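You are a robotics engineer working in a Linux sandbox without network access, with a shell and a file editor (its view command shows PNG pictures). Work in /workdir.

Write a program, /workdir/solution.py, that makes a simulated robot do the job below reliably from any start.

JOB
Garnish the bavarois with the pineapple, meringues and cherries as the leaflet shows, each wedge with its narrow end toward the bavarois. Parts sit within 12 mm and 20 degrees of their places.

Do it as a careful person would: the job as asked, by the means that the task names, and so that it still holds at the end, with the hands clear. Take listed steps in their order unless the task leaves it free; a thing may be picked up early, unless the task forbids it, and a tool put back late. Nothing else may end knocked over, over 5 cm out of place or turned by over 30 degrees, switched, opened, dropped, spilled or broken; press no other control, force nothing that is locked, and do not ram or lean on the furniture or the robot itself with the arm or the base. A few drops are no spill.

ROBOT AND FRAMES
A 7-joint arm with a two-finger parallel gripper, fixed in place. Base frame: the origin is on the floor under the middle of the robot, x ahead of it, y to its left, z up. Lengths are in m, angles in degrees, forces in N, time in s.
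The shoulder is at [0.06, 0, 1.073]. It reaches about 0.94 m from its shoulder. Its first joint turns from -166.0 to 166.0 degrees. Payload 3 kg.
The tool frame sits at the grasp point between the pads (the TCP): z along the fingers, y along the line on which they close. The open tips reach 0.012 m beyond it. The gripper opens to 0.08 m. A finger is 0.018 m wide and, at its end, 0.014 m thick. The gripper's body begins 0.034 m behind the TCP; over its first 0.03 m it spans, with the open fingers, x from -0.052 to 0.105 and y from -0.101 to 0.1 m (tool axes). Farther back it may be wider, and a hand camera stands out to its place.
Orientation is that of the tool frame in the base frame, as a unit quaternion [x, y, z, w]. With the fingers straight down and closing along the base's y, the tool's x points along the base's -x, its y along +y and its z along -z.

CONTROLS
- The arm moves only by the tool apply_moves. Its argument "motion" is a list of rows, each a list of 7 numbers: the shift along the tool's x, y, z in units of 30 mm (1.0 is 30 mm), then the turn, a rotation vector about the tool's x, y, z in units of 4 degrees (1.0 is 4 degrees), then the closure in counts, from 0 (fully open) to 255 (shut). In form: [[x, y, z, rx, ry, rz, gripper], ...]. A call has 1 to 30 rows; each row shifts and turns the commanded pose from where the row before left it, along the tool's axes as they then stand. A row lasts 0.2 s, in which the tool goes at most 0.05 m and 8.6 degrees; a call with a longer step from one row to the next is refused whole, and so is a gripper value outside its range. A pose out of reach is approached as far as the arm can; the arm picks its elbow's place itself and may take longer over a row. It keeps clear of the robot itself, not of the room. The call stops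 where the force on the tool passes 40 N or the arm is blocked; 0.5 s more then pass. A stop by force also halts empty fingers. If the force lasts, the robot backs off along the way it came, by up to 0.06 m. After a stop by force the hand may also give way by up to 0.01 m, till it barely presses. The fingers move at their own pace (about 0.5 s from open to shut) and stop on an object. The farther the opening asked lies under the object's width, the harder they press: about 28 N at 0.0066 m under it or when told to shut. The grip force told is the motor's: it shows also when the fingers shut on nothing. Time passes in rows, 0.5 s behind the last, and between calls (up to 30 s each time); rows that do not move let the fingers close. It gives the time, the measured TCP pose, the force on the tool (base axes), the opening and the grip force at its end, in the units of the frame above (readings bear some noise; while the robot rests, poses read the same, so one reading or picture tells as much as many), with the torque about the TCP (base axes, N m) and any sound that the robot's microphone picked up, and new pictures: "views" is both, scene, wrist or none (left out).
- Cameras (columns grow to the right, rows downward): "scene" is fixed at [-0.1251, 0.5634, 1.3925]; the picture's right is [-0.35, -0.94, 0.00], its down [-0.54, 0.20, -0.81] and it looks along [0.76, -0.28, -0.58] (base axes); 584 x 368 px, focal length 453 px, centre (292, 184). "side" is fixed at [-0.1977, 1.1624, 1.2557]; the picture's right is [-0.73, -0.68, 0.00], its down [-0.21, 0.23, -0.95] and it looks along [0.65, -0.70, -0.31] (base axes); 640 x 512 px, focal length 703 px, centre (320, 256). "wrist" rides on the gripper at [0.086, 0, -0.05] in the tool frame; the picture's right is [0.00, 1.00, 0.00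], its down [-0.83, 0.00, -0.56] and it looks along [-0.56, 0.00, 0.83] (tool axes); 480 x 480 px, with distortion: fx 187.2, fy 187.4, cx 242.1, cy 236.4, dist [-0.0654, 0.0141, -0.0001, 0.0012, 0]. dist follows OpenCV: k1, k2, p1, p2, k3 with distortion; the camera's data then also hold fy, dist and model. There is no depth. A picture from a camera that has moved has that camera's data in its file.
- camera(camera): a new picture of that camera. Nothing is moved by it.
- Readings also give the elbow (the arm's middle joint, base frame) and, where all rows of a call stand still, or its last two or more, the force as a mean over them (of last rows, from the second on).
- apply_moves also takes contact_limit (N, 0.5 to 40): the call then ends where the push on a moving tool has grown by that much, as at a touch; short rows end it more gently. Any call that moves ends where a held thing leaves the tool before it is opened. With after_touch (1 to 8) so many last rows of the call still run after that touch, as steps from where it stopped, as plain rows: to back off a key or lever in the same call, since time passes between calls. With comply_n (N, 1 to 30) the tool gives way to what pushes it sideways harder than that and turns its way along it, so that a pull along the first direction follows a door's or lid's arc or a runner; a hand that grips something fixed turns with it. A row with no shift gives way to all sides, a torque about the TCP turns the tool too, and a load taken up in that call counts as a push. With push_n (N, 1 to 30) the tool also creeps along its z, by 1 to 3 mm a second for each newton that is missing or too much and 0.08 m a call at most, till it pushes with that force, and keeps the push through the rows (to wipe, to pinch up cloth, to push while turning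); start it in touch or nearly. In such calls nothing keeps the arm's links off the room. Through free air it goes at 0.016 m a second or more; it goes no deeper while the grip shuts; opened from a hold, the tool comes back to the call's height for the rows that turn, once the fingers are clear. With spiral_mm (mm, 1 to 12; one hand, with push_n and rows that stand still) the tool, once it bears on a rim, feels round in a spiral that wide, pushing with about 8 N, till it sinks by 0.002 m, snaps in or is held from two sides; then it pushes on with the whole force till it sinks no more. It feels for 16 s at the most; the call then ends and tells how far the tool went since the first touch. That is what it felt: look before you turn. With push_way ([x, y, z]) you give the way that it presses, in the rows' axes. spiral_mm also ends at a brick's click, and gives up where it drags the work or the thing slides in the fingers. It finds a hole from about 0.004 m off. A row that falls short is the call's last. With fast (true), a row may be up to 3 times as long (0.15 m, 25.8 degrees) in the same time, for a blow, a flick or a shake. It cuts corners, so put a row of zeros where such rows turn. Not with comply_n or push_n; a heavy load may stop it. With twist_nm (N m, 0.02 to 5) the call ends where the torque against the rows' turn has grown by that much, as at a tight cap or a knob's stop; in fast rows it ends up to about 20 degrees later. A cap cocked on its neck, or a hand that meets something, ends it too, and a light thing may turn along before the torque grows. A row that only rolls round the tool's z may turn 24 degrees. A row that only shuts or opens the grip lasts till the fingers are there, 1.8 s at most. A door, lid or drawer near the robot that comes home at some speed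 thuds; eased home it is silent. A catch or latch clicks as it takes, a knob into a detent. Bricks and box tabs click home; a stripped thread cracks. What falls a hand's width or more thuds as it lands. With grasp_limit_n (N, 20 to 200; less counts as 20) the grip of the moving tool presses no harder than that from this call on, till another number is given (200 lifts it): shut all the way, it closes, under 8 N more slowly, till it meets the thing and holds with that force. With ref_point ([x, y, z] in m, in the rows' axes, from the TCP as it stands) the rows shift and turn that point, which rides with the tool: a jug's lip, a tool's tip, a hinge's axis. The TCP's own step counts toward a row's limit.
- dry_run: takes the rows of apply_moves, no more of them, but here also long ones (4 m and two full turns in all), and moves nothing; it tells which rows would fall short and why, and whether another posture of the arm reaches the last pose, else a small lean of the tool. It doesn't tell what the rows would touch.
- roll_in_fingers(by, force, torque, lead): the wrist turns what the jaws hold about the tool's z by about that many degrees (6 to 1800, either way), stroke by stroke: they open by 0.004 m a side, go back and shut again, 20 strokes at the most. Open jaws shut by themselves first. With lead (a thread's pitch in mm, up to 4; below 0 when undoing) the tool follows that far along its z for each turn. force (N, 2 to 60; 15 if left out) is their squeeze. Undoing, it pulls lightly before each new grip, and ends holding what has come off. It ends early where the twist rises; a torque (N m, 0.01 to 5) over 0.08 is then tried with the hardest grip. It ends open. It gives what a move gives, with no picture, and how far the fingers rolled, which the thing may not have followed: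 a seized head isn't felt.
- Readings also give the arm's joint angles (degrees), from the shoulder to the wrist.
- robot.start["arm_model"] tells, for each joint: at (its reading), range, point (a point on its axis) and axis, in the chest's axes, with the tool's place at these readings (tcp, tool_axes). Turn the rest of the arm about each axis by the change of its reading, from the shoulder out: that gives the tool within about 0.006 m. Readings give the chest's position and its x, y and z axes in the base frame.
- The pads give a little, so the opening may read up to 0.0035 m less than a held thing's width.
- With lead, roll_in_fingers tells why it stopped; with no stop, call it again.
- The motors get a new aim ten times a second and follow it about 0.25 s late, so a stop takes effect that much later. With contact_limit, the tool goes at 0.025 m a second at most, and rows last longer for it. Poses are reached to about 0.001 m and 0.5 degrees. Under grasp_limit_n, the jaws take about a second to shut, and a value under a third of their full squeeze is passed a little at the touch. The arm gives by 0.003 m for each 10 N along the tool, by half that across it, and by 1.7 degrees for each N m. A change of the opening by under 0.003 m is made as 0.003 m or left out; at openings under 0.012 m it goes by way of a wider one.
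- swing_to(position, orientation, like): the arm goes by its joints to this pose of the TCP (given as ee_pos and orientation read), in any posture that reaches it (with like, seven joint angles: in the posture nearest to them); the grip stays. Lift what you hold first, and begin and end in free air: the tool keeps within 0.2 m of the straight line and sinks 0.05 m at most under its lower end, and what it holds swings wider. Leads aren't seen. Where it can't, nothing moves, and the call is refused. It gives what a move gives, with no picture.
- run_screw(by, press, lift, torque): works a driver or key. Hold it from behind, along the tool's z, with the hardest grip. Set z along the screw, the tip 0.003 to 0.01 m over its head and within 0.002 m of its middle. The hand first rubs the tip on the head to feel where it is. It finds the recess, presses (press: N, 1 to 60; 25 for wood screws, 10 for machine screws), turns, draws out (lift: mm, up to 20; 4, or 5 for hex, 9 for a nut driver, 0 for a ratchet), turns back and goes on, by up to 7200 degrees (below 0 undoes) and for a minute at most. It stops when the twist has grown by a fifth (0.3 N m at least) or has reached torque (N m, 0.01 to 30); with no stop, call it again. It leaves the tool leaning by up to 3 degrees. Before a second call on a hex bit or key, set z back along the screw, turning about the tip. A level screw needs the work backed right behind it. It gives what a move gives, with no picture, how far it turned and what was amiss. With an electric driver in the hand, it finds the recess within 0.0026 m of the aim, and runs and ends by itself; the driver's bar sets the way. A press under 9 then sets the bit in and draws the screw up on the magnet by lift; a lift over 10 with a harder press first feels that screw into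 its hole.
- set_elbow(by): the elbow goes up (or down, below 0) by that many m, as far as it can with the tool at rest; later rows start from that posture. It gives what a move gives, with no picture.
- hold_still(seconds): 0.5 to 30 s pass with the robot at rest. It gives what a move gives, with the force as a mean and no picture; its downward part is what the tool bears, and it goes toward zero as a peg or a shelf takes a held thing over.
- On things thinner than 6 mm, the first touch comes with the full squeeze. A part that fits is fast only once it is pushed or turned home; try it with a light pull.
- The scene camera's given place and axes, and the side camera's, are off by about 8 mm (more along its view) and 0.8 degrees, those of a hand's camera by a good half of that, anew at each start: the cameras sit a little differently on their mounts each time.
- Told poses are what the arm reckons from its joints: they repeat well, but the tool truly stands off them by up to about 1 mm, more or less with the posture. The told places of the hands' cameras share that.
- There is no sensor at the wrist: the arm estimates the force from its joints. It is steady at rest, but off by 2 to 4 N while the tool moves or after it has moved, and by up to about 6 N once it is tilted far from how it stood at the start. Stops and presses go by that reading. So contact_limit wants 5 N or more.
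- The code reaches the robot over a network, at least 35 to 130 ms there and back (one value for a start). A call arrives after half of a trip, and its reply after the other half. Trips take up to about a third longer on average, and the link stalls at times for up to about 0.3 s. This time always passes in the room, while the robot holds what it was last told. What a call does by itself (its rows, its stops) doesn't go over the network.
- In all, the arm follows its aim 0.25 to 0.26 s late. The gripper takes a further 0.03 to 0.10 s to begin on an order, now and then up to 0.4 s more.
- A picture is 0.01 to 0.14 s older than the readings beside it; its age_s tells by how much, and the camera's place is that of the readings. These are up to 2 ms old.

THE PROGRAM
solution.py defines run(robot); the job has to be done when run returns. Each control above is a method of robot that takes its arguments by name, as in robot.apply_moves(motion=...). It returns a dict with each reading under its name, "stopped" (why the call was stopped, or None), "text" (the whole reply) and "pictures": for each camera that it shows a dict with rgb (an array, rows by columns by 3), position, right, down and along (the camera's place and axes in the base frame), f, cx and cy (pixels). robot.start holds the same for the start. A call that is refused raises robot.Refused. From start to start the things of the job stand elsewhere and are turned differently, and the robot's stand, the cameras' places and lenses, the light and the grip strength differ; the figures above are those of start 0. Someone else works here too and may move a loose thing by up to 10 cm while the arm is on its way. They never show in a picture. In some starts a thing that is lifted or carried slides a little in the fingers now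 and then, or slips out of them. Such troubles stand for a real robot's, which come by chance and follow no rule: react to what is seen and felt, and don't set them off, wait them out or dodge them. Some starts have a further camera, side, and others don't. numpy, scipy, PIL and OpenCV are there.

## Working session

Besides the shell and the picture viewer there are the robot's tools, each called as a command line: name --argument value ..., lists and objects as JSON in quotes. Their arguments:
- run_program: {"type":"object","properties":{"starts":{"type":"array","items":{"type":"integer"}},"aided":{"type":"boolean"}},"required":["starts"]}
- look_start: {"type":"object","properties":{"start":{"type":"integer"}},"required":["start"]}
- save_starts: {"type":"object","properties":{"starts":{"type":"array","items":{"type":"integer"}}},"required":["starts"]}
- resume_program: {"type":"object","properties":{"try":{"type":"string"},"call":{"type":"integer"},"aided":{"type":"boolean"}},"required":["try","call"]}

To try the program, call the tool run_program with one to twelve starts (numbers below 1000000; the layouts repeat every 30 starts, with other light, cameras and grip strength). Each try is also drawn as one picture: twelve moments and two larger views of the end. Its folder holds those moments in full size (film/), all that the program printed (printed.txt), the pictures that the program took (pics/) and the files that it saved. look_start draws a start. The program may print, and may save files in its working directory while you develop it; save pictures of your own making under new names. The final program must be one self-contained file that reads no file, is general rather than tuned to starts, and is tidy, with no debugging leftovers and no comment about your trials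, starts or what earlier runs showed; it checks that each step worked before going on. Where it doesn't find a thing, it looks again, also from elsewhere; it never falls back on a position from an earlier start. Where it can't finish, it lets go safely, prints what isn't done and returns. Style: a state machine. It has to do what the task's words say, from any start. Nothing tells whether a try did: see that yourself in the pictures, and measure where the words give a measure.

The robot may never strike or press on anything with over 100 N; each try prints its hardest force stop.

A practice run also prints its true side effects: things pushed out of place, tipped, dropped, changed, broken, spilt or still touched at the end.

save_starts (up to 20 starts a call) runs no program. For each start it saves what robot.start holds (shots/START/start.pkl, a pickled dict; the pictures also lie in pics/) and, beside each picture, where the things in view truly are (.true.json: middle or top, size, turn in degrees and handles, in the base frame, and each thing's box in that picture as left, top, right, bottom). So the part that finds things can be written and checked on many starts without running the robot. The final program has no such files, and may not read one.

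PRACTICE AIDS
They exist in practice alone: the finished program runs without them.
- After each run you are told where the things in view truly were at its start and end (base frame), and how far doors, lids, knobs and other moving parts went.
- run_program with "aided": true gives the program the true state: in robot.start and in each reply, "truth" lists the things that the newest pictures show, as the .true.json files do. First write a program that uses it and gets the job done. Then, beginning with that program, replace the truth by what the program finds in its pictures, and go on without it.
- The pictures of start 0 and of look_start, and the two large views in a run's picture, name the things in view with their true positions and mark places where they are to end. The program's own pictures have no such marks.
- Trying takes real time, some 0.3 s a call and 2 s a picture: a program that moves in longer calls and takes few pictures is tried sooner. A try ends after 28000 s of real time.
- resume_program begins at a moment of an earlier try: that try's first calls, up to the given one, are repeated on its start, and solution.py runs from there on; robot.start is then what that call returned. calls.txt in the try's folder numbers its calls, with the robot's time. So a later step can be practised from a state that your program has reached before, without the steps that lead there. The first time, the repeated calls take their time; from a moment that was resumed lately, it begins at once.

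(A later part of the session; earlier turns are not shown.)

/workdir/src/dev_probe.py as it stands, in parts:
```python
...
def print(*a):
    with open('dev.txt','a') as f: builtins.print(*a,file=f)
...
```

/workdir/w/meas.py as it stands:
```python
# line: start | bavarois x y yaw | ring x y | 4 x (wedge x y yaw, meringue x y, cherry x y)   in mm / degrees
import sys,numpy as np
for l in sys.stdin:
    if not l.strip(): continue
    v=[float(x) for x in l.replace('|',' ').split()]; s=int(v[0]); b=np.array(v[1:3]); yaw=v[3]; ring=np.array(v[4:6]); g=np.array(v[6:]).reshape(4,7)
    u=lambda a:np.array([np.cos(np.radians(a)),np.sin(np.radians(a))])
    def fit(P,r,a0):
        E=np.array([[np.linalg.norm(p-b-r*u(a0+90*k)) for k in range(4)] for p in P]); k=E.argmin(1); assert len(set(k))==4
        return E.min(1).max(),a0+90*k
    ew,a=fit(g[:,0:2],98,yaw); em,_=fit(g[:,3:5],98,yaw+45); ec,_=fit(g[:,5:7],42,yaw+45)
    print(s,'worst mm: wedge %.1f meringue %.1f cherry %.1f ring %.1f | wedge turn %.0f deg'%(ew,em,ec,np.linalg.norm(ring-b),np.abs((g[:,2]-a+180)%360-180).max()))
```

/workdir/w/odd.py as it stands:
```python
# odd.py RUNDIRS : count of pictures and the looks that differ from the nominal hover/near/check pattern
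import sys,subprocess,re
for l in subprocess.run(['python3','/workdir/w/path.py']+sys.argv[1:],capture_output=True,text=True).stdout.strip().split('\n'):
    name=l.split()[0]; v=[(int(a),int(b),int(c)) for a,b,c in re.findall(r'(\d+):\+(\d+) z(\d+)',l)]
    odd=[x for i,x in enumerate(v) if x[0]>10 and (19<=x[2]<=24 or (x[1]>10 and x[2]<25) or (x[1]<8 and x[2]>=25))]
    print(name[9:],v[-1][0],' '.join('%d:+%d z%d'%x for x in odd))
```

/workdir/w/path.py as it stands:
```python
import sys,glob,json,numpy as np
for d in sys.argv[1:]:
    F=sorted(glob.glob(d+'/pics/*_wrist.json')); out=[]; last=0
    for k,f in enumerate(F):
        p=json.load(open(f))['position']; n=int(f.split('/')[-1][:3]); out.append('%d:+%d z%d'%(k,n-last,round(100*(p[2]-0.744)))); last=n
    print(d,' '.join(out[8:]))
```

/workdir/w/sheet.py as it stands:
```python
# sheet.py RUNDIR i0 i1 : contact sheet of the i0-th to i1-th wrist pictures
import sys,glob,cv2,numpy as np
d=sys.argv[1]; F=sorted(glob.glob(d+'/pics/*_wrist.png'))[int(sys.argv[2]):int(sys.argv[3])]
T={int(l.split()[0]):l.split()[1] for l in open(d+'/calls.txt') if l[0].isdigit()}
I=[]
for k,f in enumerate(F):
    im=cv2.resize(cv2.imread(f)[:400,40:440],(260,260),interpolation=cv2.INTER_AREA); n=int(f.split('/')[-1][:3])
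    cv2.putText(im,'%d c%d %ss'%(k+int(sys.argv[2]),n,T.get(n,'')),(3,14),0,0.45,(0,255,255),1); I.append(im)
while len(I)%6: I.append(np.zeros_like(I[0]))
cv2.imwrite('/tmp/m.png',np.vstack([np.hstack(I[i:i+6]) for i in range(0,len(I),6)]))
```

run_program --starts '[500004,510025,520046,530067,540088,550109,611105,722222,833300,944425,655515,766623]'

```text
start 500004: the program ran to its end; ended at 443 s after 280 calls; force stops 0; side effects: none; picture: runs/066_start500004/film.png
truly, at the start (base frame, m): pineapple ring middle [0.427, 0.495, 0.751], turned -36.0 degrees; pineapple wedge middle [0.375, 0.347, 0.752], turned -16.0 degrees; meringue middle [0.885, 0.059, 0.757], turned -36.0 degrees; cocktail cherry middle [0.815, -0.037, 0.753], turned -36.0 degrees; pineapple wedge middle [0.302, 0.401, 0.752], turned 64.0 degrees; meringue middle [0.813, 0.112, 0.757], turned -36.0 degrees; cocktail cherry middle [0.742, 0.017, 0.753], turned -36.0 degrees; pineapple wedge middle [0.417, 0.405, 0.752], turned 169.0 degrees; meringue middle [0.848, 0.009, 0.757], turned -36.0 degrees; cocktail cherry middle [0.783, -0.079, 0.753], turned -36.0 degrees; pineapple wedge middle [0.345, 0.459, 0.752], turned -96.0 degrees; meringue middle [0.776, 0.063, 0.757], turned -36.0 degrees; cocktail cherry middle [0.711, -0.026, 0.753], turned -36.0 degrees; baking tray middle [0.383, 0.434, 0.746], turned -36.0 degrees; bavarois middle [0.589, 0.214, 0.779], turned -45.0 degrees; leaflet middle [0.64, 0.644, 0.873], turned -29.0 degrees
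truly, at the end (base frame, m): pineapple ring middle [0.59, 0.213, 0.825], turned -65.0 degrees; pineapple wedge middle [0.659, 0.146, 0.756], turned -46.0 degrees; meringue middle [0.59, 0.114, 0.761], turned 24.0 degrees; cocktail cherry middle [0.59, 0.172, 0.822], turned 40.0 degrees; pineapple wedge middle [0.521, 0.282, 0.756], turned 134.0 degrees; meringue middle [0.492, 0.214, 0.761], turned 61.0 degrees; cocktail cherry middle [0.632, 0.214, 0.822], turned -58.0 degrees; pineapple wedge middle [0.66, 0.284, 0.756], turned 46.0 degrees; meringue middle [0.59, 0.313, 0.761], turned -126.0 degrees; cocktail cherry middle [0.59, 0.256, 0.822], turned 15.0 degrees; pineapple wedge middle [0.521, 0.145, 0.756], turned -133.0 degrees; meringue middle [0.688, 0.214, 0.761], turned -126.0 degrees; cocktail cherry middle [0.548, 0.214, 0.822], turned -74.0 degrees; bavarois middle [0.589, 0.214, 0.779], turned -45.0 degrees; baking tray middle [0.383, 0.434, 0.746], turned -36.0 degrees; leaflet middle [0.64, 0.644, 0.873], turned -29.0 degrees
The bavarois is garnished.

start 510025: the program ran to its end; ended at 463 s after 288 calls; force stops 0; side effects: none; picture: runs/066_start510025/film.png
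truly, at the start (base frame, m): pineapple ring middle [0.531, 0.026, 0.751], turned -78.0 degrees; pineapple wedge middle [0.395, -0.05, 0.752], turned -58.0 degrees; meringue middle [0.554, -0.589, 0.757], turned -88.0 degrees; cocktail cherry middle [0.435, -0.592, 0.753], turned -88.0 degrees; pineapple wedge middle [0.375, 0.038, 0.752], turned 22.0 degrees; meringue middle [0.552, -0.499, 0.757], turned -88.0 degrees; cocktail cherry middle [0.433, -0.502, 0.753], turned -88.0 degrees; pineapple wedge middle [0.465, -0.035, 0.752], turned 127.0 degrees; meringue middle [0.492, -0.591, 0.757], turned -88.0 degrees; cocktail cherry middle [0.382, -0.594, 0.753], turned -88.0 degrees; pineapple wedge middle [0.446, 0.053, 0.752], turned -138.0 degrees; meringue middle [0.49, -0.501, 0.757], turned -88.0 degrees; cocktail cherry middle [0.38, -0.504, 0.753], turned -88.0 degrees; bavarois middle [0.468, -0.265, 0.779], turned -90.0 degrees; baking tray middle [0.468, -0.546, 0.746], turned -88.0 degrees; baking tray middle [0.458, 0.01, 0.746], turned -78.0 degrees
truly, at the end (base frame, m): pineapple ring middle [0.467, -0.265, 0.825], turned -115.0 degrees; pineapple wedge middle [0.468, -0.362, 0.756], turned -89.0 degrees; meringue middle [0.399, -0.196, 0.761], turned 17.0 degrees; cocktail cherry middle [0.498, -0.235, 0.822], turned -4.0 degrees; pineapple wedge middle [0.468, -0.169, 0.756], turned 90.0 degrees; meringue middle [0.399, -0.334, 0.761], turned 137.0 degrees; cocktail cherry middle [0.439, -0.235, 0.822], turned -103.0 degrees; pineapple wedge middle [0.564, -0.264, 0.756], turned -1.0 degrees; meringue middle [0.536, -0.333, 0.761], turned -172.0 degrees; cocktail cherry middle [0.497, -0.294, 0.822], turned -120.0 degrees; pineapple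 wedge middle [0.368, -0.264, 0.756], turned 180.0 degrees; meringue middle [0.538, -0.195, 0.761], turned -5.0 degrees; cocktail cherry middle [0.438, -0.295, 0.822], turned -29.0 degrees; bavarois middle [0.468, -0.265, 0.779], turned -90.0 degrees; leaflet middle [0.758, -0.155, 0.873], turned -100.0 degrees; baking tray middle [0.458, 0.01, 0.746], turned -78.0 degrees
The bavarois is garnished.

start 520046: the program ran to its end; ended at 476 s after 300 calls; force stops 0; side effects: none; picture: runs/066_start520046/film.png
truly, at the start (base frame, m): pineapple ring middle [0.002, 0.584, 0.751], turned -17.0 degrees; pineapple wedge middle [0.002, 0.428, 0.752], turned 3.0 degrees; meringue middle [0.654, 0.603, 0.757], turned 10.0 degrees; cocktail cherry middle [0.674, 0.486, 0.753], turned 10.0 degrees; pineapple wedge middle [-0.085, 0.454, 0.752], turned 83.0 degrees; meringue middle [0.565, 0.588, 0.757], turned 10.0 degrees; cocktail cherry middle [0.585, 0.471, 0.753], turned 10.0 degrees; pineapple wedge middle [0.023, 0.497, 0.752], turned -172.0 degrees; meringue middle [0.664, 0.542, 0.757], turned 10.0 degrees; cocktail cherry middle [0.683, 0.434, 0.753], turned 10.0 degrees; pineapple wedge middle [-0.064, 0.523, 0.752], turned -77.0 degrees; meringue middle [0.576, 0.527, 0.757], turned 10.0 degrees; cocktail cherry middle [0.594, 0.419, 0.753], turned 10.0 degrees; baking tray middle [-0.02, 0.513, 0.746], turned -17.0 degrees; bavarois middle [0.315, 0.518, 0.779], turned 0.0 degrees
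truly, at the end (base frame, m): pineapple ring middle [0.315, 0.519, 0.825], turned -25.0 degrees; pineapple wedge middle [0.216, 0.518, 0.756], turned -179.0 degrees; meringue middle [0.383, 0.449, 0.761], turned 69.0 degrees; cocktail cherry middle [0.285, 0.548, 0.823], turned 86.0 degrees; pineapple wedge middle [0.413, 0.518, 0.756], turned 2.0 degrees; meringue middle [0.383, 0.588, 0.761], turned 107.0 degrees; cocktail cherry middle [0.286, 0.489, 0.822], turned -5.0 degrees; pineapple wedge middle [0.314, 0.616, 0.756], turned 91.0 degrees; meringue middle [0.245, 0.587, 0.761], turned -44.0 degrees; cocktail cherry middle [0.346, 0.548, 0.822], turned -29.0 degrees; pineapple wedge middle [0.315, 0.423, 0.756], turned -91.0 degrees; meringue middle [0.245, 0.448, 0.761], turned 92.0 degrees; cocktail cherry middle [0.344, 0.489, 0.823], turned 58.0 degrees; bavarois middle [0.315, 0.518, 0.779], turned 0.0 degrees; baking tray middle [-0.02, 0.513, 0.746], turned -17.0 degrees; leaflet middle [0.019, 0.849, 0.873], turned -2.0 degrees
The bavarois is garnished.

start 530067: the program ran to its end; ended at 515 s after 323 calls; force stops 0; side effects: none; picture: runs/066_start530067/film.png
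truly, at the start (base frame, m): pineapple ring middle [0.005, 0.638, 0.751], turned 15.0 degrees; pineapple wedge middle [0.088, 0.505, 0.752], turned 35.0 degrees; meringue middle [0.621, 0.642, 0.757], turned 1.0 degrees; cocktail cherry middle [0.622, 0.523, 0.753], turned 1.0 degrees; pineapple wedge middle [0.001, 0.482, 0.752], turned 115.0 degrees; meringue middle [0.531, 0.641, 0.757], turned 1.0 degrees; cocktail cherry middle [0.532, 0.522, 0.753], turned 1.0 degrees; pineapple wedge middle [0.069, 0.574, 0.752], turned -140.0 degrees; meringue middle [0.622, 0.58, 0.757], turned 1.0 degrees; cocktail cherry middle [0.623, 0.47, 0.753], turned 1.0 degrees; pineapple wedge middle [-0.018, 0.551, 0.752], turned -45.0 degrees; meringue middle [0.532, 0.579, 0.757], turned 1.0 degrees; cocktail cherry middle [0.533, 0.469, 0.753], turned 1.0 degrees
truly, at the end (base frame, m): pineapple ring middle [0.315, 0.567, 0.825], turned -15.0 degrees; pineapple wedge middle [0.218, 0.568, 0.756], turned 180.0 degrees; meringue middle [0.384, 0.5, 0.761], turned 91.0 degrees; cocktail cherry middle [0.285, 0.597, 0.822], turned 76.0 degrees; pineapple wedge middle [0.411, 0.57, 0.756], turned 1.0 degrees; meringue middle [0.383, 0.639, 0.761], turned 166.0 degrees; cocktail cherry middle [0.284, 0.538, 0.822], turned -22.0 degrees; pineapple wedge middle [0.313, 0.668, 0.756], turned 89.0 degrees; meringue middle [0.244, 0.638, 0.761], turned -81.0 degrees; cocktail cherry middle [0.344, 0.539, 0.822], turned 61.0 degrees; pineapple wedge middle [0.315, 0.472, 0.756], turned -89.0 degrees; meringue middle [0.246, 0.5, 0.761], turned 91.0 degrees; cocktail cherry middle [0.344, 0.598, 0.822], turned -29.0 degrees; bavarois middle [0.315, 0.568, 0.779], turned 0.0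 degrees; leaflet middle [0.209, 0.837, 0.873], turned 2.0 degrees; baking tray middle [0.025, 0.566, 0.746], turned 15.0 degrees
The bavarois is garnished.

start 540088: the program ran to its end; ended at 460 s after 293 calls; force stops 0; side effects: none; picture: runs/066_start540088/film.png
truly, at the start (base frame, m): pineapple ring middle [0.549, 0.051, 0.751], turned -85.0 degrees; pineapple wedge middle [0.403, -0.007, 0.752], turned -65.0 degrees; meringue middle [0.557, -0.598, 0.757], turned -77.0 degrees; cocktail cherry middle [0.441, -0.625, 0.753], turned -77.0 degrees; pineapple wedge middle [0.395, 0.083, 0.752], turned 15.0 degrees; meringue middle [0.536, -0.51, 0.757], turned -77.0 degrees; cocktail cherry middle [0.42, -0.538, 0.753], turned -77.0 degrees; pineapple wedge middle [0.475, 0.0, 0.752], turned 120.0 degrees; meringue middle [0.497, -0.612, 0.757], turned -77.0 degrees; cocktail cherry middle [0.39, -0.638, 0.753], turned -77.0 degrees; pineapple wedge middle [0.467, 0.089, 0.752], turned -145.0 degrees; meringue middle [0.476, -0.525, 0.757], turned -77.0 degrees; cocktail cherry middle [0.369, -0.55, 0.753], turned -77.0 degrees
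truly, at the end (base frame, m): pineapple ring middle [0.468, -0.264, 0.825], turned -123.0 degrees; pineapple wedge middle [0.565, -0.264, 0.756], turned -1.0 degrees; meringue middle [0.398, -0.334, 0.761], turned -62.0 degrees; cocktail cherry middle [0.498, -0.295, 0.822], turned -90.0 degrees; pineapple wedge middle [0.468, -0.362, 0.756], turned -90.0 degrees; meringue middle [0.535, -0.195, 0.761], turned -46.0 degrees; cocktail cherry middle [0.438, -0.236, 0.822], turned -91.0 degrees; pineapple wedge middle [0.467, -0.168, 0.756], turned 89.0 degrees; meringue middle [0.398, -0.195, 0.761], turned 13.0 degrees; cocktail cherry middle [0.497, -0.235, 0.822], turned -31.0 degrees; pineapple wedge middle [0.371, -0.264, 0.756], turned -179.0 degrees; meringue middle [0.537, -0.334, 0.761], turned -91.0 degrees; cocktail cherry middle [0.439, -0.294, 0.822], turned -30.0 degrees; bavarois middle [0.468, -0.265, 0.779], turned -90.0 degrees; baking tray middle [0.474, 0.045, 0.746], turned -85.0 degrees; leaflet middle [0.765, -0.041, 0.873], turned -88.0 degrees
The bavarois is garnished.

start 550109: the program ran to its end; ended at 465 s after 285 calls; force stops 0; side effects: none; picture: runs/066_start550109/film.png
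truly, at the start (base frame, m): pineapple ring middle [0.417, 0.478, 0.751], turned -35.0 degrees; pineapple wedge middle [0.366, 0.33, 0.752], turned -15.0 degrees; meringue middle [0.887, 0.058, 0.757], turned -40.0 degrees; cocktail cherry middle [0.811, -0.034, 0.753], turned -40.0 degrees; pineapple wedge middle [0.293, 0.382, 0.752], turned 65.0 degrees; meringue middle [0.818, 0.115, 0.757], turned -40.0 degrees; cocktail cherry middle [0.742, 0.024, 0.753], turned -40.0 degrees; pineapple wedge middle [0.408, 0.388, 0.752], turned 170.0 degrees; meringue middle [0.848, 0.01, 0.757], turned -40.0 degrees; cocktail cherry middle [0.777, -0.075, 0.753], turned -40.0 degrees; pineapple wedge middle [0.335, 0.44, 0.752], turned -95.0 degrees; meringue middle [0.778, 0.068, 0.757], turned -40.0 degrees; cocktail cherry middle [0.708, -0.017, 0.753], turned -40.0 degrees
truly, at the end (base frame, m): pineapple ring middle [0.588, 0.214, 0.825], turned -59.0 degrees; pineapple wedge middle [0.658, 0.282, 0.756], turned 44.0 degrees; meringue middle [0.588, 0.116, 0.761], turned 19.0 degrees; cocktail cherry middle [0.589, 0.256, 0.822], turned 36.0 degrees; pineapple wedge middle [0.518, 0.284, 0.756], turned 136.0 degrees; meringue middle [0.49, 0.214, 0.761], turned 58.0 degrees; cocktail cherry middle [0.589, 0.172, 0.822], turned 27.0 degrees; pineapple wedge middle [0.655, 0.144, 0.756], turned -43.0 degrees; meringue middle [0.686, 0.213, 0.761], turned 141.0 degrees; cocktail cherry middle [0.631, 0.213, 0.822], turned -72.0 degrees; pineapple wedge middle [0.52, 0.145, 0.756], turned -134.0 degrees; meringue middle [0.588, 0.312, 0.761], turned -40.0 degrees; cocktail cherry middle [0.547, 0.213, 0.822], turned -76.0 degrees; bavarois middle [0.589, 0.214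, 0.779], turned -45.0 degrees; baking tray middle [0.373, 0.417, 0.746], turned -35.0 degrees; leaflet middle [0.592, 0.607, 0.873], turned -42.0 degrees
The bavarois is garnished.

start 611105: the program ran to its end; ended at 544 s after 312 calls; force stops 0; side effects: none; picture: runs/066_start611105/film.png
truly, at the start (base frame, m): pineapple ring middle [0.034, 0.576, 0.751], turned 6.0 degrees; pineapple wedge middle [0.096, 0.432, 0.752], turned 26.0 degrees; meringue middle [0.611, 0.621, 0.757], turned 2.0 degrees; cocktail cherry middle [0.615, 0.502, 0.753], turned 2.0 degrees; pineapple wedge middle [0.006, 0.422, 0.752], turned 106.0 degrees; meringue middle [0.521, 0.617, 0.757], turned 2.0 degrees; cocktail cherry middle [0.525, 0.499, 0.753], turned 2.0 degrees; pineapple wedge middle [0.088, 0.503, 0.752], turned -149.0 degrees; meringue middle [0.613, 0.559, 0.757], turned 2.0 degrees; cocktail cherry middle [0.617, 0.449, 0.753], turned 2.0 degrees; pineapple wedge middle [-0.002, 0.493, 0.752], turned -54.0 degrees; meringue middle [0.523, 0.555, 0.757], turned 2.0 degrees; cocktail cherry middle [0.527, 0.446, 0.753], turned 2.0 degrees; bavarois middle [0.315, 0.518, 0.779], turned 0.0 degrees; baking tray middle [0.043, 0.501, 0.746], turned 6.0 degrees
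truly, at the end (base frame, m): pineapple ring middle [0.316, 0.518, 0.825], turned -24.0 degrees; pineapple wedge middle [0.218, 0.517, 0.756], turned 178.0 degrees; meringue middle [0.386, 0.446, 0.761], turned 62.0 degrees; cocktail cherry middle [0.345, 0.547, 0.822], turned -12.0 degrees; pineapple wedge middle [0.414, 0.517, 0.756], turned -1.0 degrees; meringue middle [0.384, 0.586, 0.761], turned 152.0 degrees; cocktail cherry middle [0.285, 0.488, 0.822], turned -22.0 degrees; pineapple wedge middle [0.315, 0.615, 0.756], turned 90.0 degrees; meringue middle [0.247, 0.448, 0.761], turned 9.0 degrees; cocktail cherry middle [0.286, 0.547, 0.822], turned 61.0 degrees; pineapple wedge middle [0.315, 0.419, 0.756], turned -91.0 degrees; meringue middle [0.246, 0.587, 0.761], turned 10.0 degrees; cocktail cherry middle [0.345, 0.488, 0.823], turned 60.0 degrees; bavarois middle [0.315, 0.518, 0.779], turned 0.0 degrees; baking tray middle [0.569, 0.534, 0.746], turned 2.0 degrees; leaflet middle [0.178, 0.842, 0.873], turned -18.0 degrees
The bavarois is garnished.

start 722222: the program ran to its end; ended at 806 s after 397 calls; force stops 0; side effects: none; picture: runs/066_start722222/film.png
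truly, at the start (base frame, m): pineapple ring middle [0.338, 0.486, 0.751], turned -66.0 degrees; pineapple wedge middle [0.218, 0.384, 0.752], turned -46.0 degrees; meringue middle [0.803, 0.035, 0.757], turned -46.0 degrees; cocktail cherry middle [0.718, -0.048, 0.753], turned -46.0 degrees; pineapple wedge middle [0.182, 0.467, 0.752], turned 34.0 degrees; meringue middle [0.741, 0.1, 0.757], turned -46.0 degrees; cocktail cherry middle [0.655, 0.017, 0.753], turned -46.0 degrees; pineapple wedge middle [0.284, 0.413, 0.752], turned 139.0 degrees; meringue middle [0.759, -0.008, 0.757], turned -46.0 degrees; cocktail cherry middle [0.679, -0.084, 0.753], turned -46.0 degrees; pineapple wedge middle [0.248, 0.496, 0.752], turned -126.0 degrees; meringue middle [0.696, 0.057, 0.757], turned -46.0 degrees; cocktail cherry middle [0.617, -0.02, 0.753], turned -46.0 degrees; bavarois middle [0.518, 0.214, 0.779], turned -45.0 degrees; baking tray middle [0.711, 0.008, 0.746], turned -46.0 degrees
truly, at the end (base frame, m): pineapple ring middle [0.518, 0.214, 0.825], turned -74.0 degrees; pineapple wedge middle [0.586, 0.282, 0.756], turned 44.0 degrees; meringue middle [0.42, 0.215, 0.761], turned 67.0 degrees; cocktail cherry middle [0.476, 0.214, 0.822], turned -61.0 degrees; pineapple wedge middle [0.587, 0.145, 0.756], turned -45.0 degrees; meringue middle [0.615, 0.214, 0.761], turned 118.0 degrees; cocktail cherry middle [0.519, 0.256, 0.822], turned 20.0 degrees; pineapple wedge middle [0.451, 0.282, 0.756], turned 134.0 degrees; meringue middle [0.52, 0.313, 0.761], turned -2.0 degrees; cocktail cherry middle [0.518, 0.172, 0.822], turned 14.0 degrees; pineapple wedge middle [0.449, 0.144, 0.756], turned -137.0 degrees; meringue middle [0.518, 0.116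, 0.761], turned -159.0 degrees; cocktail cherry middle [0.561, 0.213, 0.822], turned -75.0 degrees; bavarois middle [0.518, 0.214, 0.779], turned -45.0 degrees; baking tray middle [0.711, 0.008, 0.746], turned -46.0 degrees; leaflet middle [0.616, 0.546, 0.873], turned -55.0 degrees
The bavarois is garnished.

start 833300: the program ran to its end; ended at 474 s after 290 calls; force stops 0; side effects: none; picture: runs/066_start833300/film.png
truly, at the start (base frame, m): pineapple ring middle [0.028, 0.672, 0.751], turned -2.0 degrees; pineapple wedge middle [0.068, 0.521, 0.752], turned 18.0 degrees; meringue middle [0.696, 0.621, 0.757], turned -3.0 degrees; cocktail cherry middle [0.69, 0.502, 0.753], turned -3.0 degrees; pineapple wedge middle [-0.022, 0.523, 0.752], turned 98.0 degrees; meringue middle [0.606, 0.625, 0.757], turned -3.0 degrees; cocktail cherry middle [0.6, 0.506, 0.753], turned -3.0 degrees; pineapple wedge middle [0.07, 0.593, 0.752], turned -157.0 degrees; meringue middle [0.693, 0.559, 0.757], turned -3.0 degrees; cocktail cherry middle [0.688, 0.449, 0.753], turned -3.0 degrees; pineapple wedge middle [-0.02, 0.595, 0.752], turned -62.0 degrees; meringue middle [0.603, 0.563, 0.757], turned -3.0 degrees; cocktail cherry middle [0.598, 0.453, 0.753], turned -3.0 degrees
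truly, at the end (base frame, m): pineapple ring middle [0.365, 0.57, 0.825], turned -31.0 degrees; pineapple wedge middle [0.366, 0.667, 0.756], turned 89.0 degrees; meringue middle [0.434, 0.501, 0.761], turned 87.0 degrees; cocktail cherry middle [0.336, 0.598, 0.823], turned 81.0 degrees; pineapple wedge middle [0.27, 0.57, 0.756], turned 180.0 degrees; meringue middle [0.293, 0.5, 0.761], turned -26.0 degrees; cocktail cherry middle [0.395, 0.539, 0.822], turned 71.0 degrees; pineapple wedge middle [0.463, 0.569, 0.756], turned -2.0 degrees; meringue middle [0.296, 0.641, 0.761], turned -85.0 degrees; cocktail cherry middle [0.394, 0.599, 0.822], turned -31.0 degrees; pineapple wedge middle [0.364, 0.472, 0.756], turned -86.0 degrees; meringue middle [0.435, 0.639, 0.761], turned -175.0 degrees; cocktail cherry middle [0.335, 0.539, 0.822], turned -32.0 degrees; bavarois middle [0.365, 0.568, 0.779], turned 0.0 degrees; baking tray middle [0.025, 0.597, 0.746], turned -2.0 degrees; leaflet middle [0.082, 0.897, 0.873], turned 7.0 degrees
The bavarois is garnished.

start 944425: the program ran to its end; ended at 477 s after 289 calls; force stops 0; side effects: none; picture: runs/066_start944425/film.png
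truly, at the start (base frame, m): pineapple ring middle [0.531, 0.026, 0.751], turned -78.0 degrees; pineapple wedge middle [0.395, -0.05, 0.752], turned -58.0 degrees; meringue middle [0.554, -0.589, 0.757], turned -88.0 degrees; cocktail cherry middle [0.435, -0.592, 0.753], turned -88.0 degrees; pineapple wedge middle [0.375, 0.038, 0.752], turned 22.0 degrees; meringue middle [0.552, -0.499, 0.757], turned -88.0 degrees; cocktail cherry middle [0.433, -0.502, 0.753], turned -88.0 degrees; pineapple wedge middle [0.465, -0.035, 0.752], turned 127.0 degrees; meringue middle [0.492, -0.591, 0.757], turned -88.0 degrees; cocktail cherry middle [0.382, -0.594, 0.753], turned -88.0 degrees; pineapple wedge middle [0.446, 0.053, 0.752], turned -138.0 degrees; meringue middle [0.49, -0.501, 0.757], turned -88.0 degrees; cocktail cherry middle [0.38, -0.504, 0.753], turned -88.0 degrees; leaflet middle [0.758, -0.155, 0.873], turned -100.0 degrees; bavarois middle [0.468, -0.265, 0.779], turned -90.0 degrees; baking tray middle [0.458, 0.01, 0.746], turned -78.0 degrees
truly, at the end (base frame, m): pineapple ring middle [0.467, -0.265, 0.825], turned -116.0 degrees; pineapple wedge middle [0.468, -0.17, 0.756], turned 89.0 degrees; meringue middle [0.4, -0.198, 0.761], turned 17.0 degrees; cocktail cherry middle [0.438, -0.235, 0.822], turned -93.0 degrees; pineapple wedge middle [0.567, -0.266, 0.756], turned -3.0 degrees; meringue middle [0.4, -0.334, 0.761], turned 137.0 degrees; cocktail cherry middle [0.497, -0.294, 0.822], turned -103.0 degrees; pineapple wedge middle [0.469, -0.364, 0.756], turned -90.0 degrees; meringue middle [0.538, -0.334, 0.761], turned -163.0 degrees; cocktail cherry middle [0.497, -0.236, 0.823], turned -30.0 degrees; pineapple wedge middle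 [0.37, -0.265, 0.756], turned -179.0 degrees; meringue middle [0.537, -0.198, 0.761], turned -6.0 degrees; cocktail cherry middle [0.438, -0.295, 0.823], turned -30.0 degrees; bavarois middle [0.468, -0.265, 0.779], turned -90.0 degrees; leaflet middle [0.758, -0.155, 0.873], turned -100.0 degrees; baking tray middle [0.458, 0.01, 0.746], turned -78.0 degrees
The bavarois is garnished.

start 655515: the program ran to its end; ended at 459 s after 281 calls; force stops 0; side effects: none; picture: runs/066_start655515/film.png
truly, at the start (base frame, m): pineapple ring middle [0.488, 0.567, 0.751], turned -57.0 degrees; pineapple wedge middle [0.387, 0.448, 0.752], turned -37.0 degrees; meringue middle [0.913, 0.166, 0.757], turned -40.0 degrees; cocktail cherry middle [0.836, 0.075, 0.753], turned -40.0 degrees; pineapple wedge middle [0.338, 0.523, 0.752], turned 43.0 degrees; meringue middle [0.844, 0.224, 0.757], turned -40.0 degrees; cocktail cherry middle [0.767, 0.133, 0.753], turned -40.0 degrees; pineapple wedge middle [0.447, 0.487, 0.752], turned 148.0 degrees; meringue middle [0.873, 0.119, 0.757], turned -40.0 degrees; cocktail cherry middle [0.802, 0.034, 0.753], turned -40.0 degrees; pineapple wedge middle [0.398, 0.562, 0.752], turned -117.0 degrees; meringue middle [0.804, 0.176, 0.757], turned -40.0 degrees; cocktail cherry middle [0.733, 0.092, 0.753], turned -40.0 degrees; bavarois middle [0.624, 0.32, 0.779], turned -45.0 degrees
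truly, at the end (base frame, m): pineapple ring middle [0.624, 0.319, 0.825], turned -64.0 degrees; pineapple wedge middle [0.556, 0.389, 0.756], turned 136.0 degrees; meringue middle [0.625, 0.222, 0.761], turned 43.0 degrees; cocktail cherry middle [0.624, 0.362, 0.823], turned 26.0 degrees; pineapple wedge middle [0.693, 0.253, 0.756], turned -43.0 degrees; meringue middle [0.528, 0.32, 0.761], turned -54.0 degrees; cocktail cherry middle [0.666, 0.321, 0.822], turned -73.0 degrees; pineapple wedge middle [0.693, 0.39, 0.756], turned 46.0 degrees; meringue middle [0.623, 0.418, 0.761], turned -129.0 degrees; cocktail cherry middle [0.582, 0.32, 0.822], turned -76.0 degrees; pineapple wedge middle [0.556, 0.25, 0.756], turned -136.0 degrees; meringue middle [0.721, 0.322, 0.761], turned -144.0 degrees; cocktail cherry middle [0.625, 0.278, 0.822], turned 14.0 degrees; bavarois middle [0.624, 0.32, 0.779], turned -45.0 degrees; baking tray middle [0.425, 0.526, 0.746], turned -57.0 degrees; leaflet middle [0.667, 0.701, 0.873], turned -45.0 degrees
The bavarois is garnished.

start 766623: the program ran to its end; ended at 448 s after 288 calls; force stops 0; side effects: none; picture: runs/066_start766623/film.png
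truly, at the start (base frame, m): pineapple ring middle [0.111, 0.56, 0.751], turned -4.0 degrees; pineapple wedge middle [0.147, 0.408, 0.752], turned 16.0 degrees; meringue middle [0.69, 0.549, 0.757], turned 15.0 degrees; cocktail cherry middle [0.722, 0.434, 0.753], turned 15.0 degrees; pineapple wedge middle [0.057, 0.413, 0.752], turned 96.0 degrees; meringue middle [0.603, 0.525, 0.757], turned 15.0 degrees; cocktail cherry middle [0.635, 0.41, 0.753], turned 15.0 degrees; pineapple wedge middle [0.151, 0.479, 0.752], turned -159.0 degrees; meringue middle [0.707, 0.489, 0.757], turned 15.0 degrees; cocktail cherry middle [0.736, 0.383, 0.753], turned 15.0 degrees; pineapple wedge middle [0.061, 0.485, 0.752], turned -64.0 degrees; meringue middle [0.62, 0.465, 0.757], turned 15.0 degrees; cocktail cherry middle [0.649, 0.359, 0.753], turned 15.0 degrees; bavarois middle [0.365, 0.468, 0.779], turned 0.0 degrees; baking tray middle [0.669, 0.455, 0.746], turned 15.0 degrees; baking tray middle [0.107, 0.485, 0.746], turned -4.0 degrees
truly, at the end (base frame, m): pineapple ring middle [0.363, 0.467, 0.825], turned -27.0 degrees; pineapple wedge middle [0.462, 0.469, 0.756], turned 0.0 degrees; meringue middle [0.432, 0.398, 0.761], turned 67.0 degrees; cocktail cherry middle [0.334, 0.498, 0.823], turned 95.0 degrees; pineapple wedge middle [0.267, 0.467, 0.756], turned -179.0 degrees; meringue middle [0.295, 0.535, 0.761], turned 24.0 degrees; cocktail cherry middle [0.394, 0.499, 0.822], turned 0.0 degrees; pineapple wedge middle [0.363, 0.564, 0.756], turned 90.0 degrees; meringue middle [0.432, 0.536, 0.761], turned -135.0 degrees; cocktail cherry middle [0.334, 0.438, 0.822], turned -30.0 degrees; pineapple wedge middle [0.365, 0.371, 0.756], turned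 -91.0 degrees; meringue middle [0.295, 0.399, 0.761], turned 135.0 degrees; cocktail cherry middle [0.394, 0.438, 0.822], turned 60.0 degrees; bavarois middle [0.365, 0.468, 0.779], turned 0.0 degrees; baking tray middle [0.107, 0.485, 0.746], turned -4.0 degrees; leaflet middle [0.105, 0.765, 0.873], turned -6.0 degrees
The bavarois is garnished.
```

```bash
cd /workdir && python3 w/meas.py <<'E'
500004|589 214 -45|590 213|659 146 -46 590 114 590 172 521 282 134 492 214 632 214 660 284 46 590 313 590 256 521 145 -133 688 214 548 214
510025|468 -265 -90|467 -265|468 -362 -89 399 -196 498 -235 468 -169 90 399 -334 439 -235 564 -264 -1 536 -333 497 -294 368 -264 180 538 -195 438 -295
520046|315 518 0|315 519|216 518 -179 383 449 285 548 413 518 2 383 588 286 489 314 616 91 245 587 346 548 315 423 -91 245 448 344 489
530067|315 568 0|315 567|218 568 180 384 500 285 597 411 570 1 383 639 284 538 313 668 89 244 638 344 539 315 472 -89 246 500 344 598
540088|468 -265 -90|468 -264|565 -264 -1 398 -334 498 -295 468 -362 -90 535 -195 438 -236 467 -168 89 398 -195 497 -235 371 -264 -179 537 -334 439 -294
550109|589 214 -45|588 214|658 282 44 588 116 589 256 518 284 136 490 214 589 172 655 144 -43 686 213 631 213 520 145 -134 588 312 547 213
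611105|315 518 0|316 518|218 517 178 386 446 345 547 414 517 -1 384 586 285 488 315 615 90 247 448 286 547 315 419 -91 246 587 345 488
722222|518 214 -45|518 214|586 282 44 420 215 476 214 587 145 -45 615 214 519 256 451 282 134 520 313 518 172 449 144 -137 518 116 561 213
833300|365 568 0|365 570|366 667 89 434 501 336 598 270 570 180 293 500 395 539 463 569 -2 296 641 394 599 364 472 -86 435 639 335 539
944425|468 -265 -90|467 -265|468 -170 89 400 -198 438 -235 567 -266 -3 400 -334 497 -294 469 -364 -90 538 -334 497 -236 370 -265 -179 537 -198 438 -295
655515|624 320 -45|624 319|556 389 136 625 222 624 362 693 253 -43 528 320 666 321 693 390 46 623 418 582 320 556 250 -136 721 322 625 278
766623|365 468 0|363 467|462 469 0 432 398 334 498 267 467 -179 295 535 394 499 363 564 90 432 536 334 438 365 371 -91 295 399 394 438
E
python3 w/odd.py runs/066* | cut -c1-400; python3 w/path.py runs/066_start722222 | cut -c1-1100; python3 w/sheet.py runs/066_start722222 20 50
```

```text
500004 worst mm: wedge 1.8 meringue 2.2 cherry 1.0 ring 1.4 | wedge turn 2 deg
510025 worst mm: wedge 2.2 meringue 1.8 cherry 1.0 ring 1.0 | wedge turn 1 deg
520046 worst mm: wedge 3.0 meringue 1.5 cherry 1.3 ring 1.0 | wedge turn 2 deg
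530067 worst mm: wedge 2.8 meringue 2.1 cherry 1.3 ring 1.0 | wedge turn 1 deg
540088 worst mm: wedge 1.4 meringue 2.4 cherry 1.0 ring 1.0 | wedge turn 1 deg
550109 worst mm: wedge 3.4 meringue 1.4 cherry 1.0 ring 1.0 | wedge turn 2 deg
611105 worst mm: wedge 1.4 meringue 3.2 cherry 1.0 ring 1.0 | wedge turn 2 deg
722222 worst mm: wedge 2.6 meringue 2.2 cherry 1.4 ring 0.0 | wedge turn 2 deg
833300 worst mm: wedge 3.6 meringue 3.7 cherry 1.5 ring 2.0 | wedge turn 4 deg
944425 worst mm: wedge 3.0 meringue 2.6 cherry 1.0 ring 1.0 | wedge turn 3 deg
655515 worst mm: wedge 2.3 meringue 2.2 cherry 1.0 ring 1.0 | wedge turn 2 deg
766623 worst mm: wedge 2.8 meringue 2.6 cherry 1.5 ring 2.2 | wedge turn 1 deg
start500004 48 
start510025 52 12:+4 z20
start520046 48 
start530067 56 17:+3 z20 20:+21 z20
start540088 50 11:+2 z20
start550109 48 
start611105 54 11:+2 z20 26:+3 z20
start655515 48 
start722222 77 18:+13 z20 27:+2 z20 31:+3 z20 37:+15 z20 42:+2 z20 53:+15 z20
start766623 48 
start833300 48 
start944425 50 11:+2 z20
runs/066_start722222 8:+5 z24 9:+2 z20 10:+3 z15 11:+2 z11 12:+17 z27 13:+4 z15 14:+2 z11 15:+15 z27 16:+3 z14 17:+2 z11 18:+13 z20 19:+3 z13 20:+4 z14 21:+2 z11 22:+14 z27 23:+3 z15 24:+4 z12 25:+4 z14 26:+3 z12 27:+2 z20 28:+3 z12 29:+4 z15 30:+2 z12 31:+3 z20 32:+2 z12 33:+4 z15 34:+4 z13 35:+5 z18 36:+2 z14 37:+15 z20 38:+2 z13 39:+3 z12 40:+2 z18 41:+2 z13 42:+2 z20 43:+3 z12 44:+2 z13 45:+3 z13 46:+2 z9 47:+16 z27 48:+3 z15 49:+2 z12 50:+19 z27 51:+2 z15 52:+2 z12 53:+15 z20 54:+2 z15 55:+2 z13 56:+23 z27 57:+2 z14 58:+2 z12 59:+22 z27 60:+2 z15 61:+2 z13 62:+21 z27 63:+2 z12 64:+2 z8 65:+19 z27 66:+2 z12 67:+2 z9 68:+19 z27 69:+2 z12 70:+2 z9 71:+19 z27 72:+2 z12 73:+2 z9 74:+19 z27 75:+2 z12 76:+2 z9 77:+19 z27
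```

View /tmp/m.png

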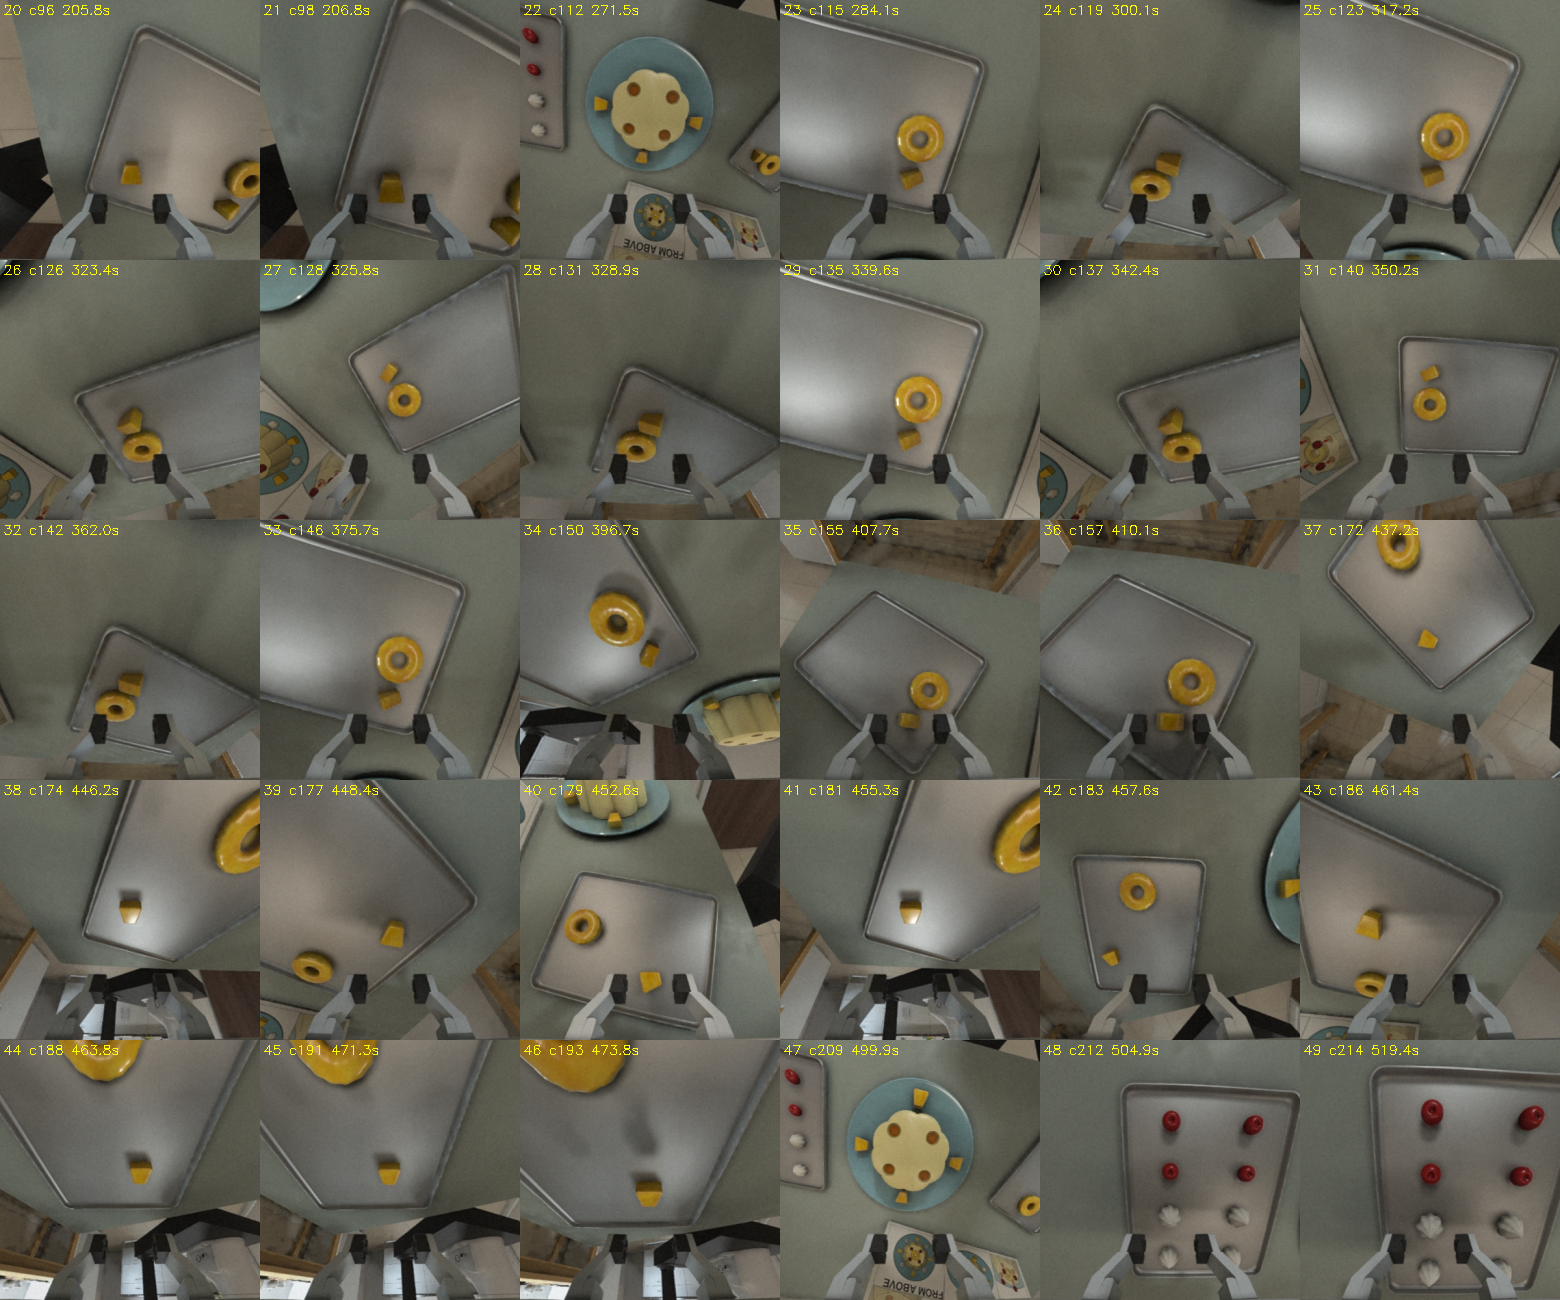

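```bash
cd /workdir && python3 - <<'E'
import glob,cv2,numpy as np
rows=[]
for s,k in (('722222',18),('722222',53),('530067',20)):
    d='/workdir/runs/066_start'+s
    C=[l.split() for l in open(d+'/calls.txt') if l[0].isdigit()]
    cams=[i for i,c in enumerate(C) if c[3]=='camera']
    F=sorted(glob.glob(d+'/pics/*_wrist.png'))
    print(s,' '.join('%s:%s'%(c[0],c[1])+('C' if c[3]=='camera' else '' if c[3]=='apply_moves' else c[3]) for c in C[cams[k-2]:cams[k]+1]))
    I=[cv2.resize(cv2.imread(f)[:400,40:440],(260,260),interpolation=cv2.INTER_AREA) for f in F[k-3:k+3]]
    rows.append(np.hstack(I))
cv2.imwrite('/tmp/m.png',np.vstack(rows))
E
```

```text
722222 60:115.2C 61:118.2 62:119.2 63:120.1 64:120.9 65:122.0 66:123.2 67:125.9 68:127.0 69:128.4 70:130.3 71:130.4C 72:139.1 73:139.2C
722222 199:486.1C 200:489.1 201:490.2 202:491.5 203:492.4 204:493.2 205:494.6 206:495.4 207:496.4 208:497.7 209:499.9 210:500.9 211:502.4 212:504.9 213:505.0C 214:519.4 215:519.5C
530067 61:118.3C 62:120.6 63:121.6 64:122.8 65:123.6 66:124.5 67:125.8 68:126.5 69:127.8 70:128.6 71:129.3 72:130.3 73:131.4 74:136.0 75:137.9 76:138.9 77:140.2 78:142.4 79:142.5C 80:145.6 81:145.7C
```

View /tmp/m.png

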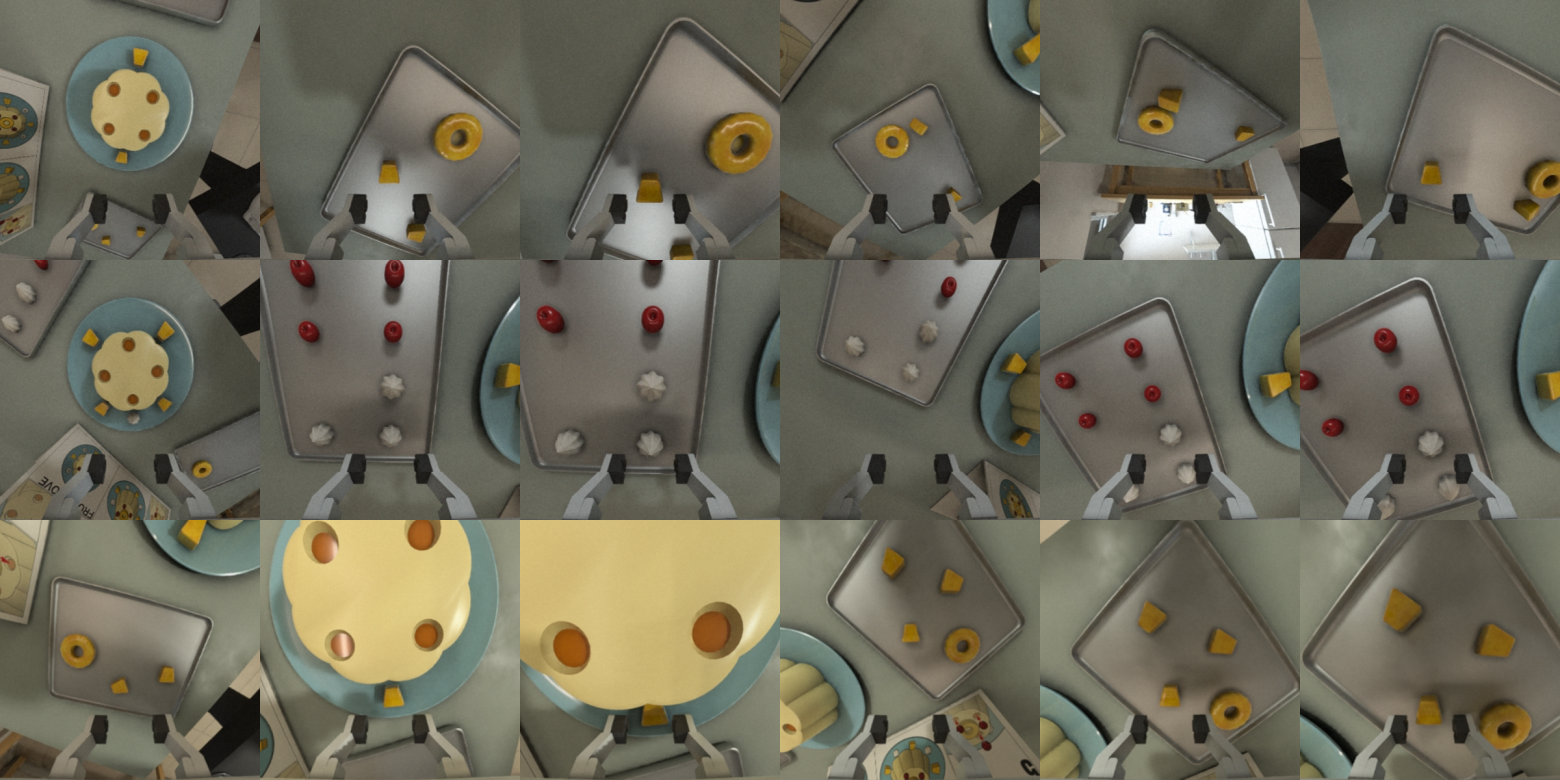

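```bash
cd /workdir && cat > solution.py <<'E'
def run(robot):
    r = robot.start
    print(r["clock"], r["ee_pos"], r["opening"], r["grasp_force"], r["stopped"], r.get("sound"))
E
python3 w/sheet.py runs/066_start530067 9 21
```

```text
(no output)
```

resume_program --try "066_start722222" --call 67 --aided true

```text
start 722222: the program ran to its end; ended at 126 s after 0 calls; force stops 0; side effects: none; picture: runs/067_start722222/film.png
truly, at the start (base frame, m): pineapple ring middle [0.338, 0.486, 0.751], turned -66.0 degrees; pineapple wedge middle [0.218, 0.384, 0.752], turned -46.0 degrees; meringue middle [0.803, 0.035, 0.757], turned -46.0 degrees; cocktail cherry middle [0.718, -0.048, 0.753], turned -46.0 degrees; pineapple wedge middle [0.182, 0.467, 0.752], turned 34.0 degrees; meringue middle [0.741, 0.1, 0.757], turned -46.0 degrees; cocktail cherry middle [0.655, 0.017, 0.753], turned -46.0 degrees; pineapple wedge middle [0.284, 0.413, 0.752], turned 139.0 degrees; meringue middle [0.759, -0.008, 0.757], turned -46.0 degrees; cocktail cherry middle [0.679, -0.084, 0.753], turned -46.0 degrees; pineapple wedge middle [0.248, 0.496, 0.752], turned -126.0 degrees; meringue middle [0.696, 0.057, 0.757], turned -46.0 degrees; cocktail cherry middle [0.617, -0.02, 0.753], turned -46.0 degrees; bavarois middle [0.518, 0.214, 0.779], turned -45.0 degrees; baking tray middle [0.711, 0.008, 0.746], turned -46.0 degrees
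truly, at the end (base frame, m): pineapple ring middle [0.338, 0.486, 0.751], turned -66.0 degrees; pineapple wedge middle [0.218, 0.384, 0.752], turned -46.0 degrees; meringue middle [0.803, 0.035, 0.757], turned -46.0 degrees; cocktail cherry middle [0.718, -0.048, 0.753], turned -46.0 degrees; pineapple wedge middle [0.587, 0.145, 0.756], turned -45.0 degrees; meringue middle [0.741, 0.1, 0.757], turned -46.0 degrees; cocktail cherry middle [0.655, 0.017, 0.753], turned -46.0 degrees; pineapple wedge middle [0.451, 0.282, 0.756], turned 134.0 degrees; meringue middle [0.759, -0.008, 0.757], turned -46.0 degrees; cocktail cherry middle [0.679, -0.084, 0.753], turned -46.0 degrees; pineapple wedge middle [0.358, 0.441, 0.755], turned -130.0 degrees; meringue middle [0.696, 0.057, 0.757], turned -46.0 degrees; cocktail cherry middle [0.617, -0.02, 0.753], turned -46.0 degrees; baking tray middle [0.269, 0.456, 0.746], turned -66.0 degrees; leaflet middle [0.616, 0.546, 0.873], turned -55.0 degrees; bavarois middle [0.518, 0.214, 0.779], turned -45.0 degrees
125.9 [0.3785, 0.4532, 0.8092] 0.0248 0.1 stopped in row 11: the held thing left the tool; the commanded pose is now the measured one None
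```

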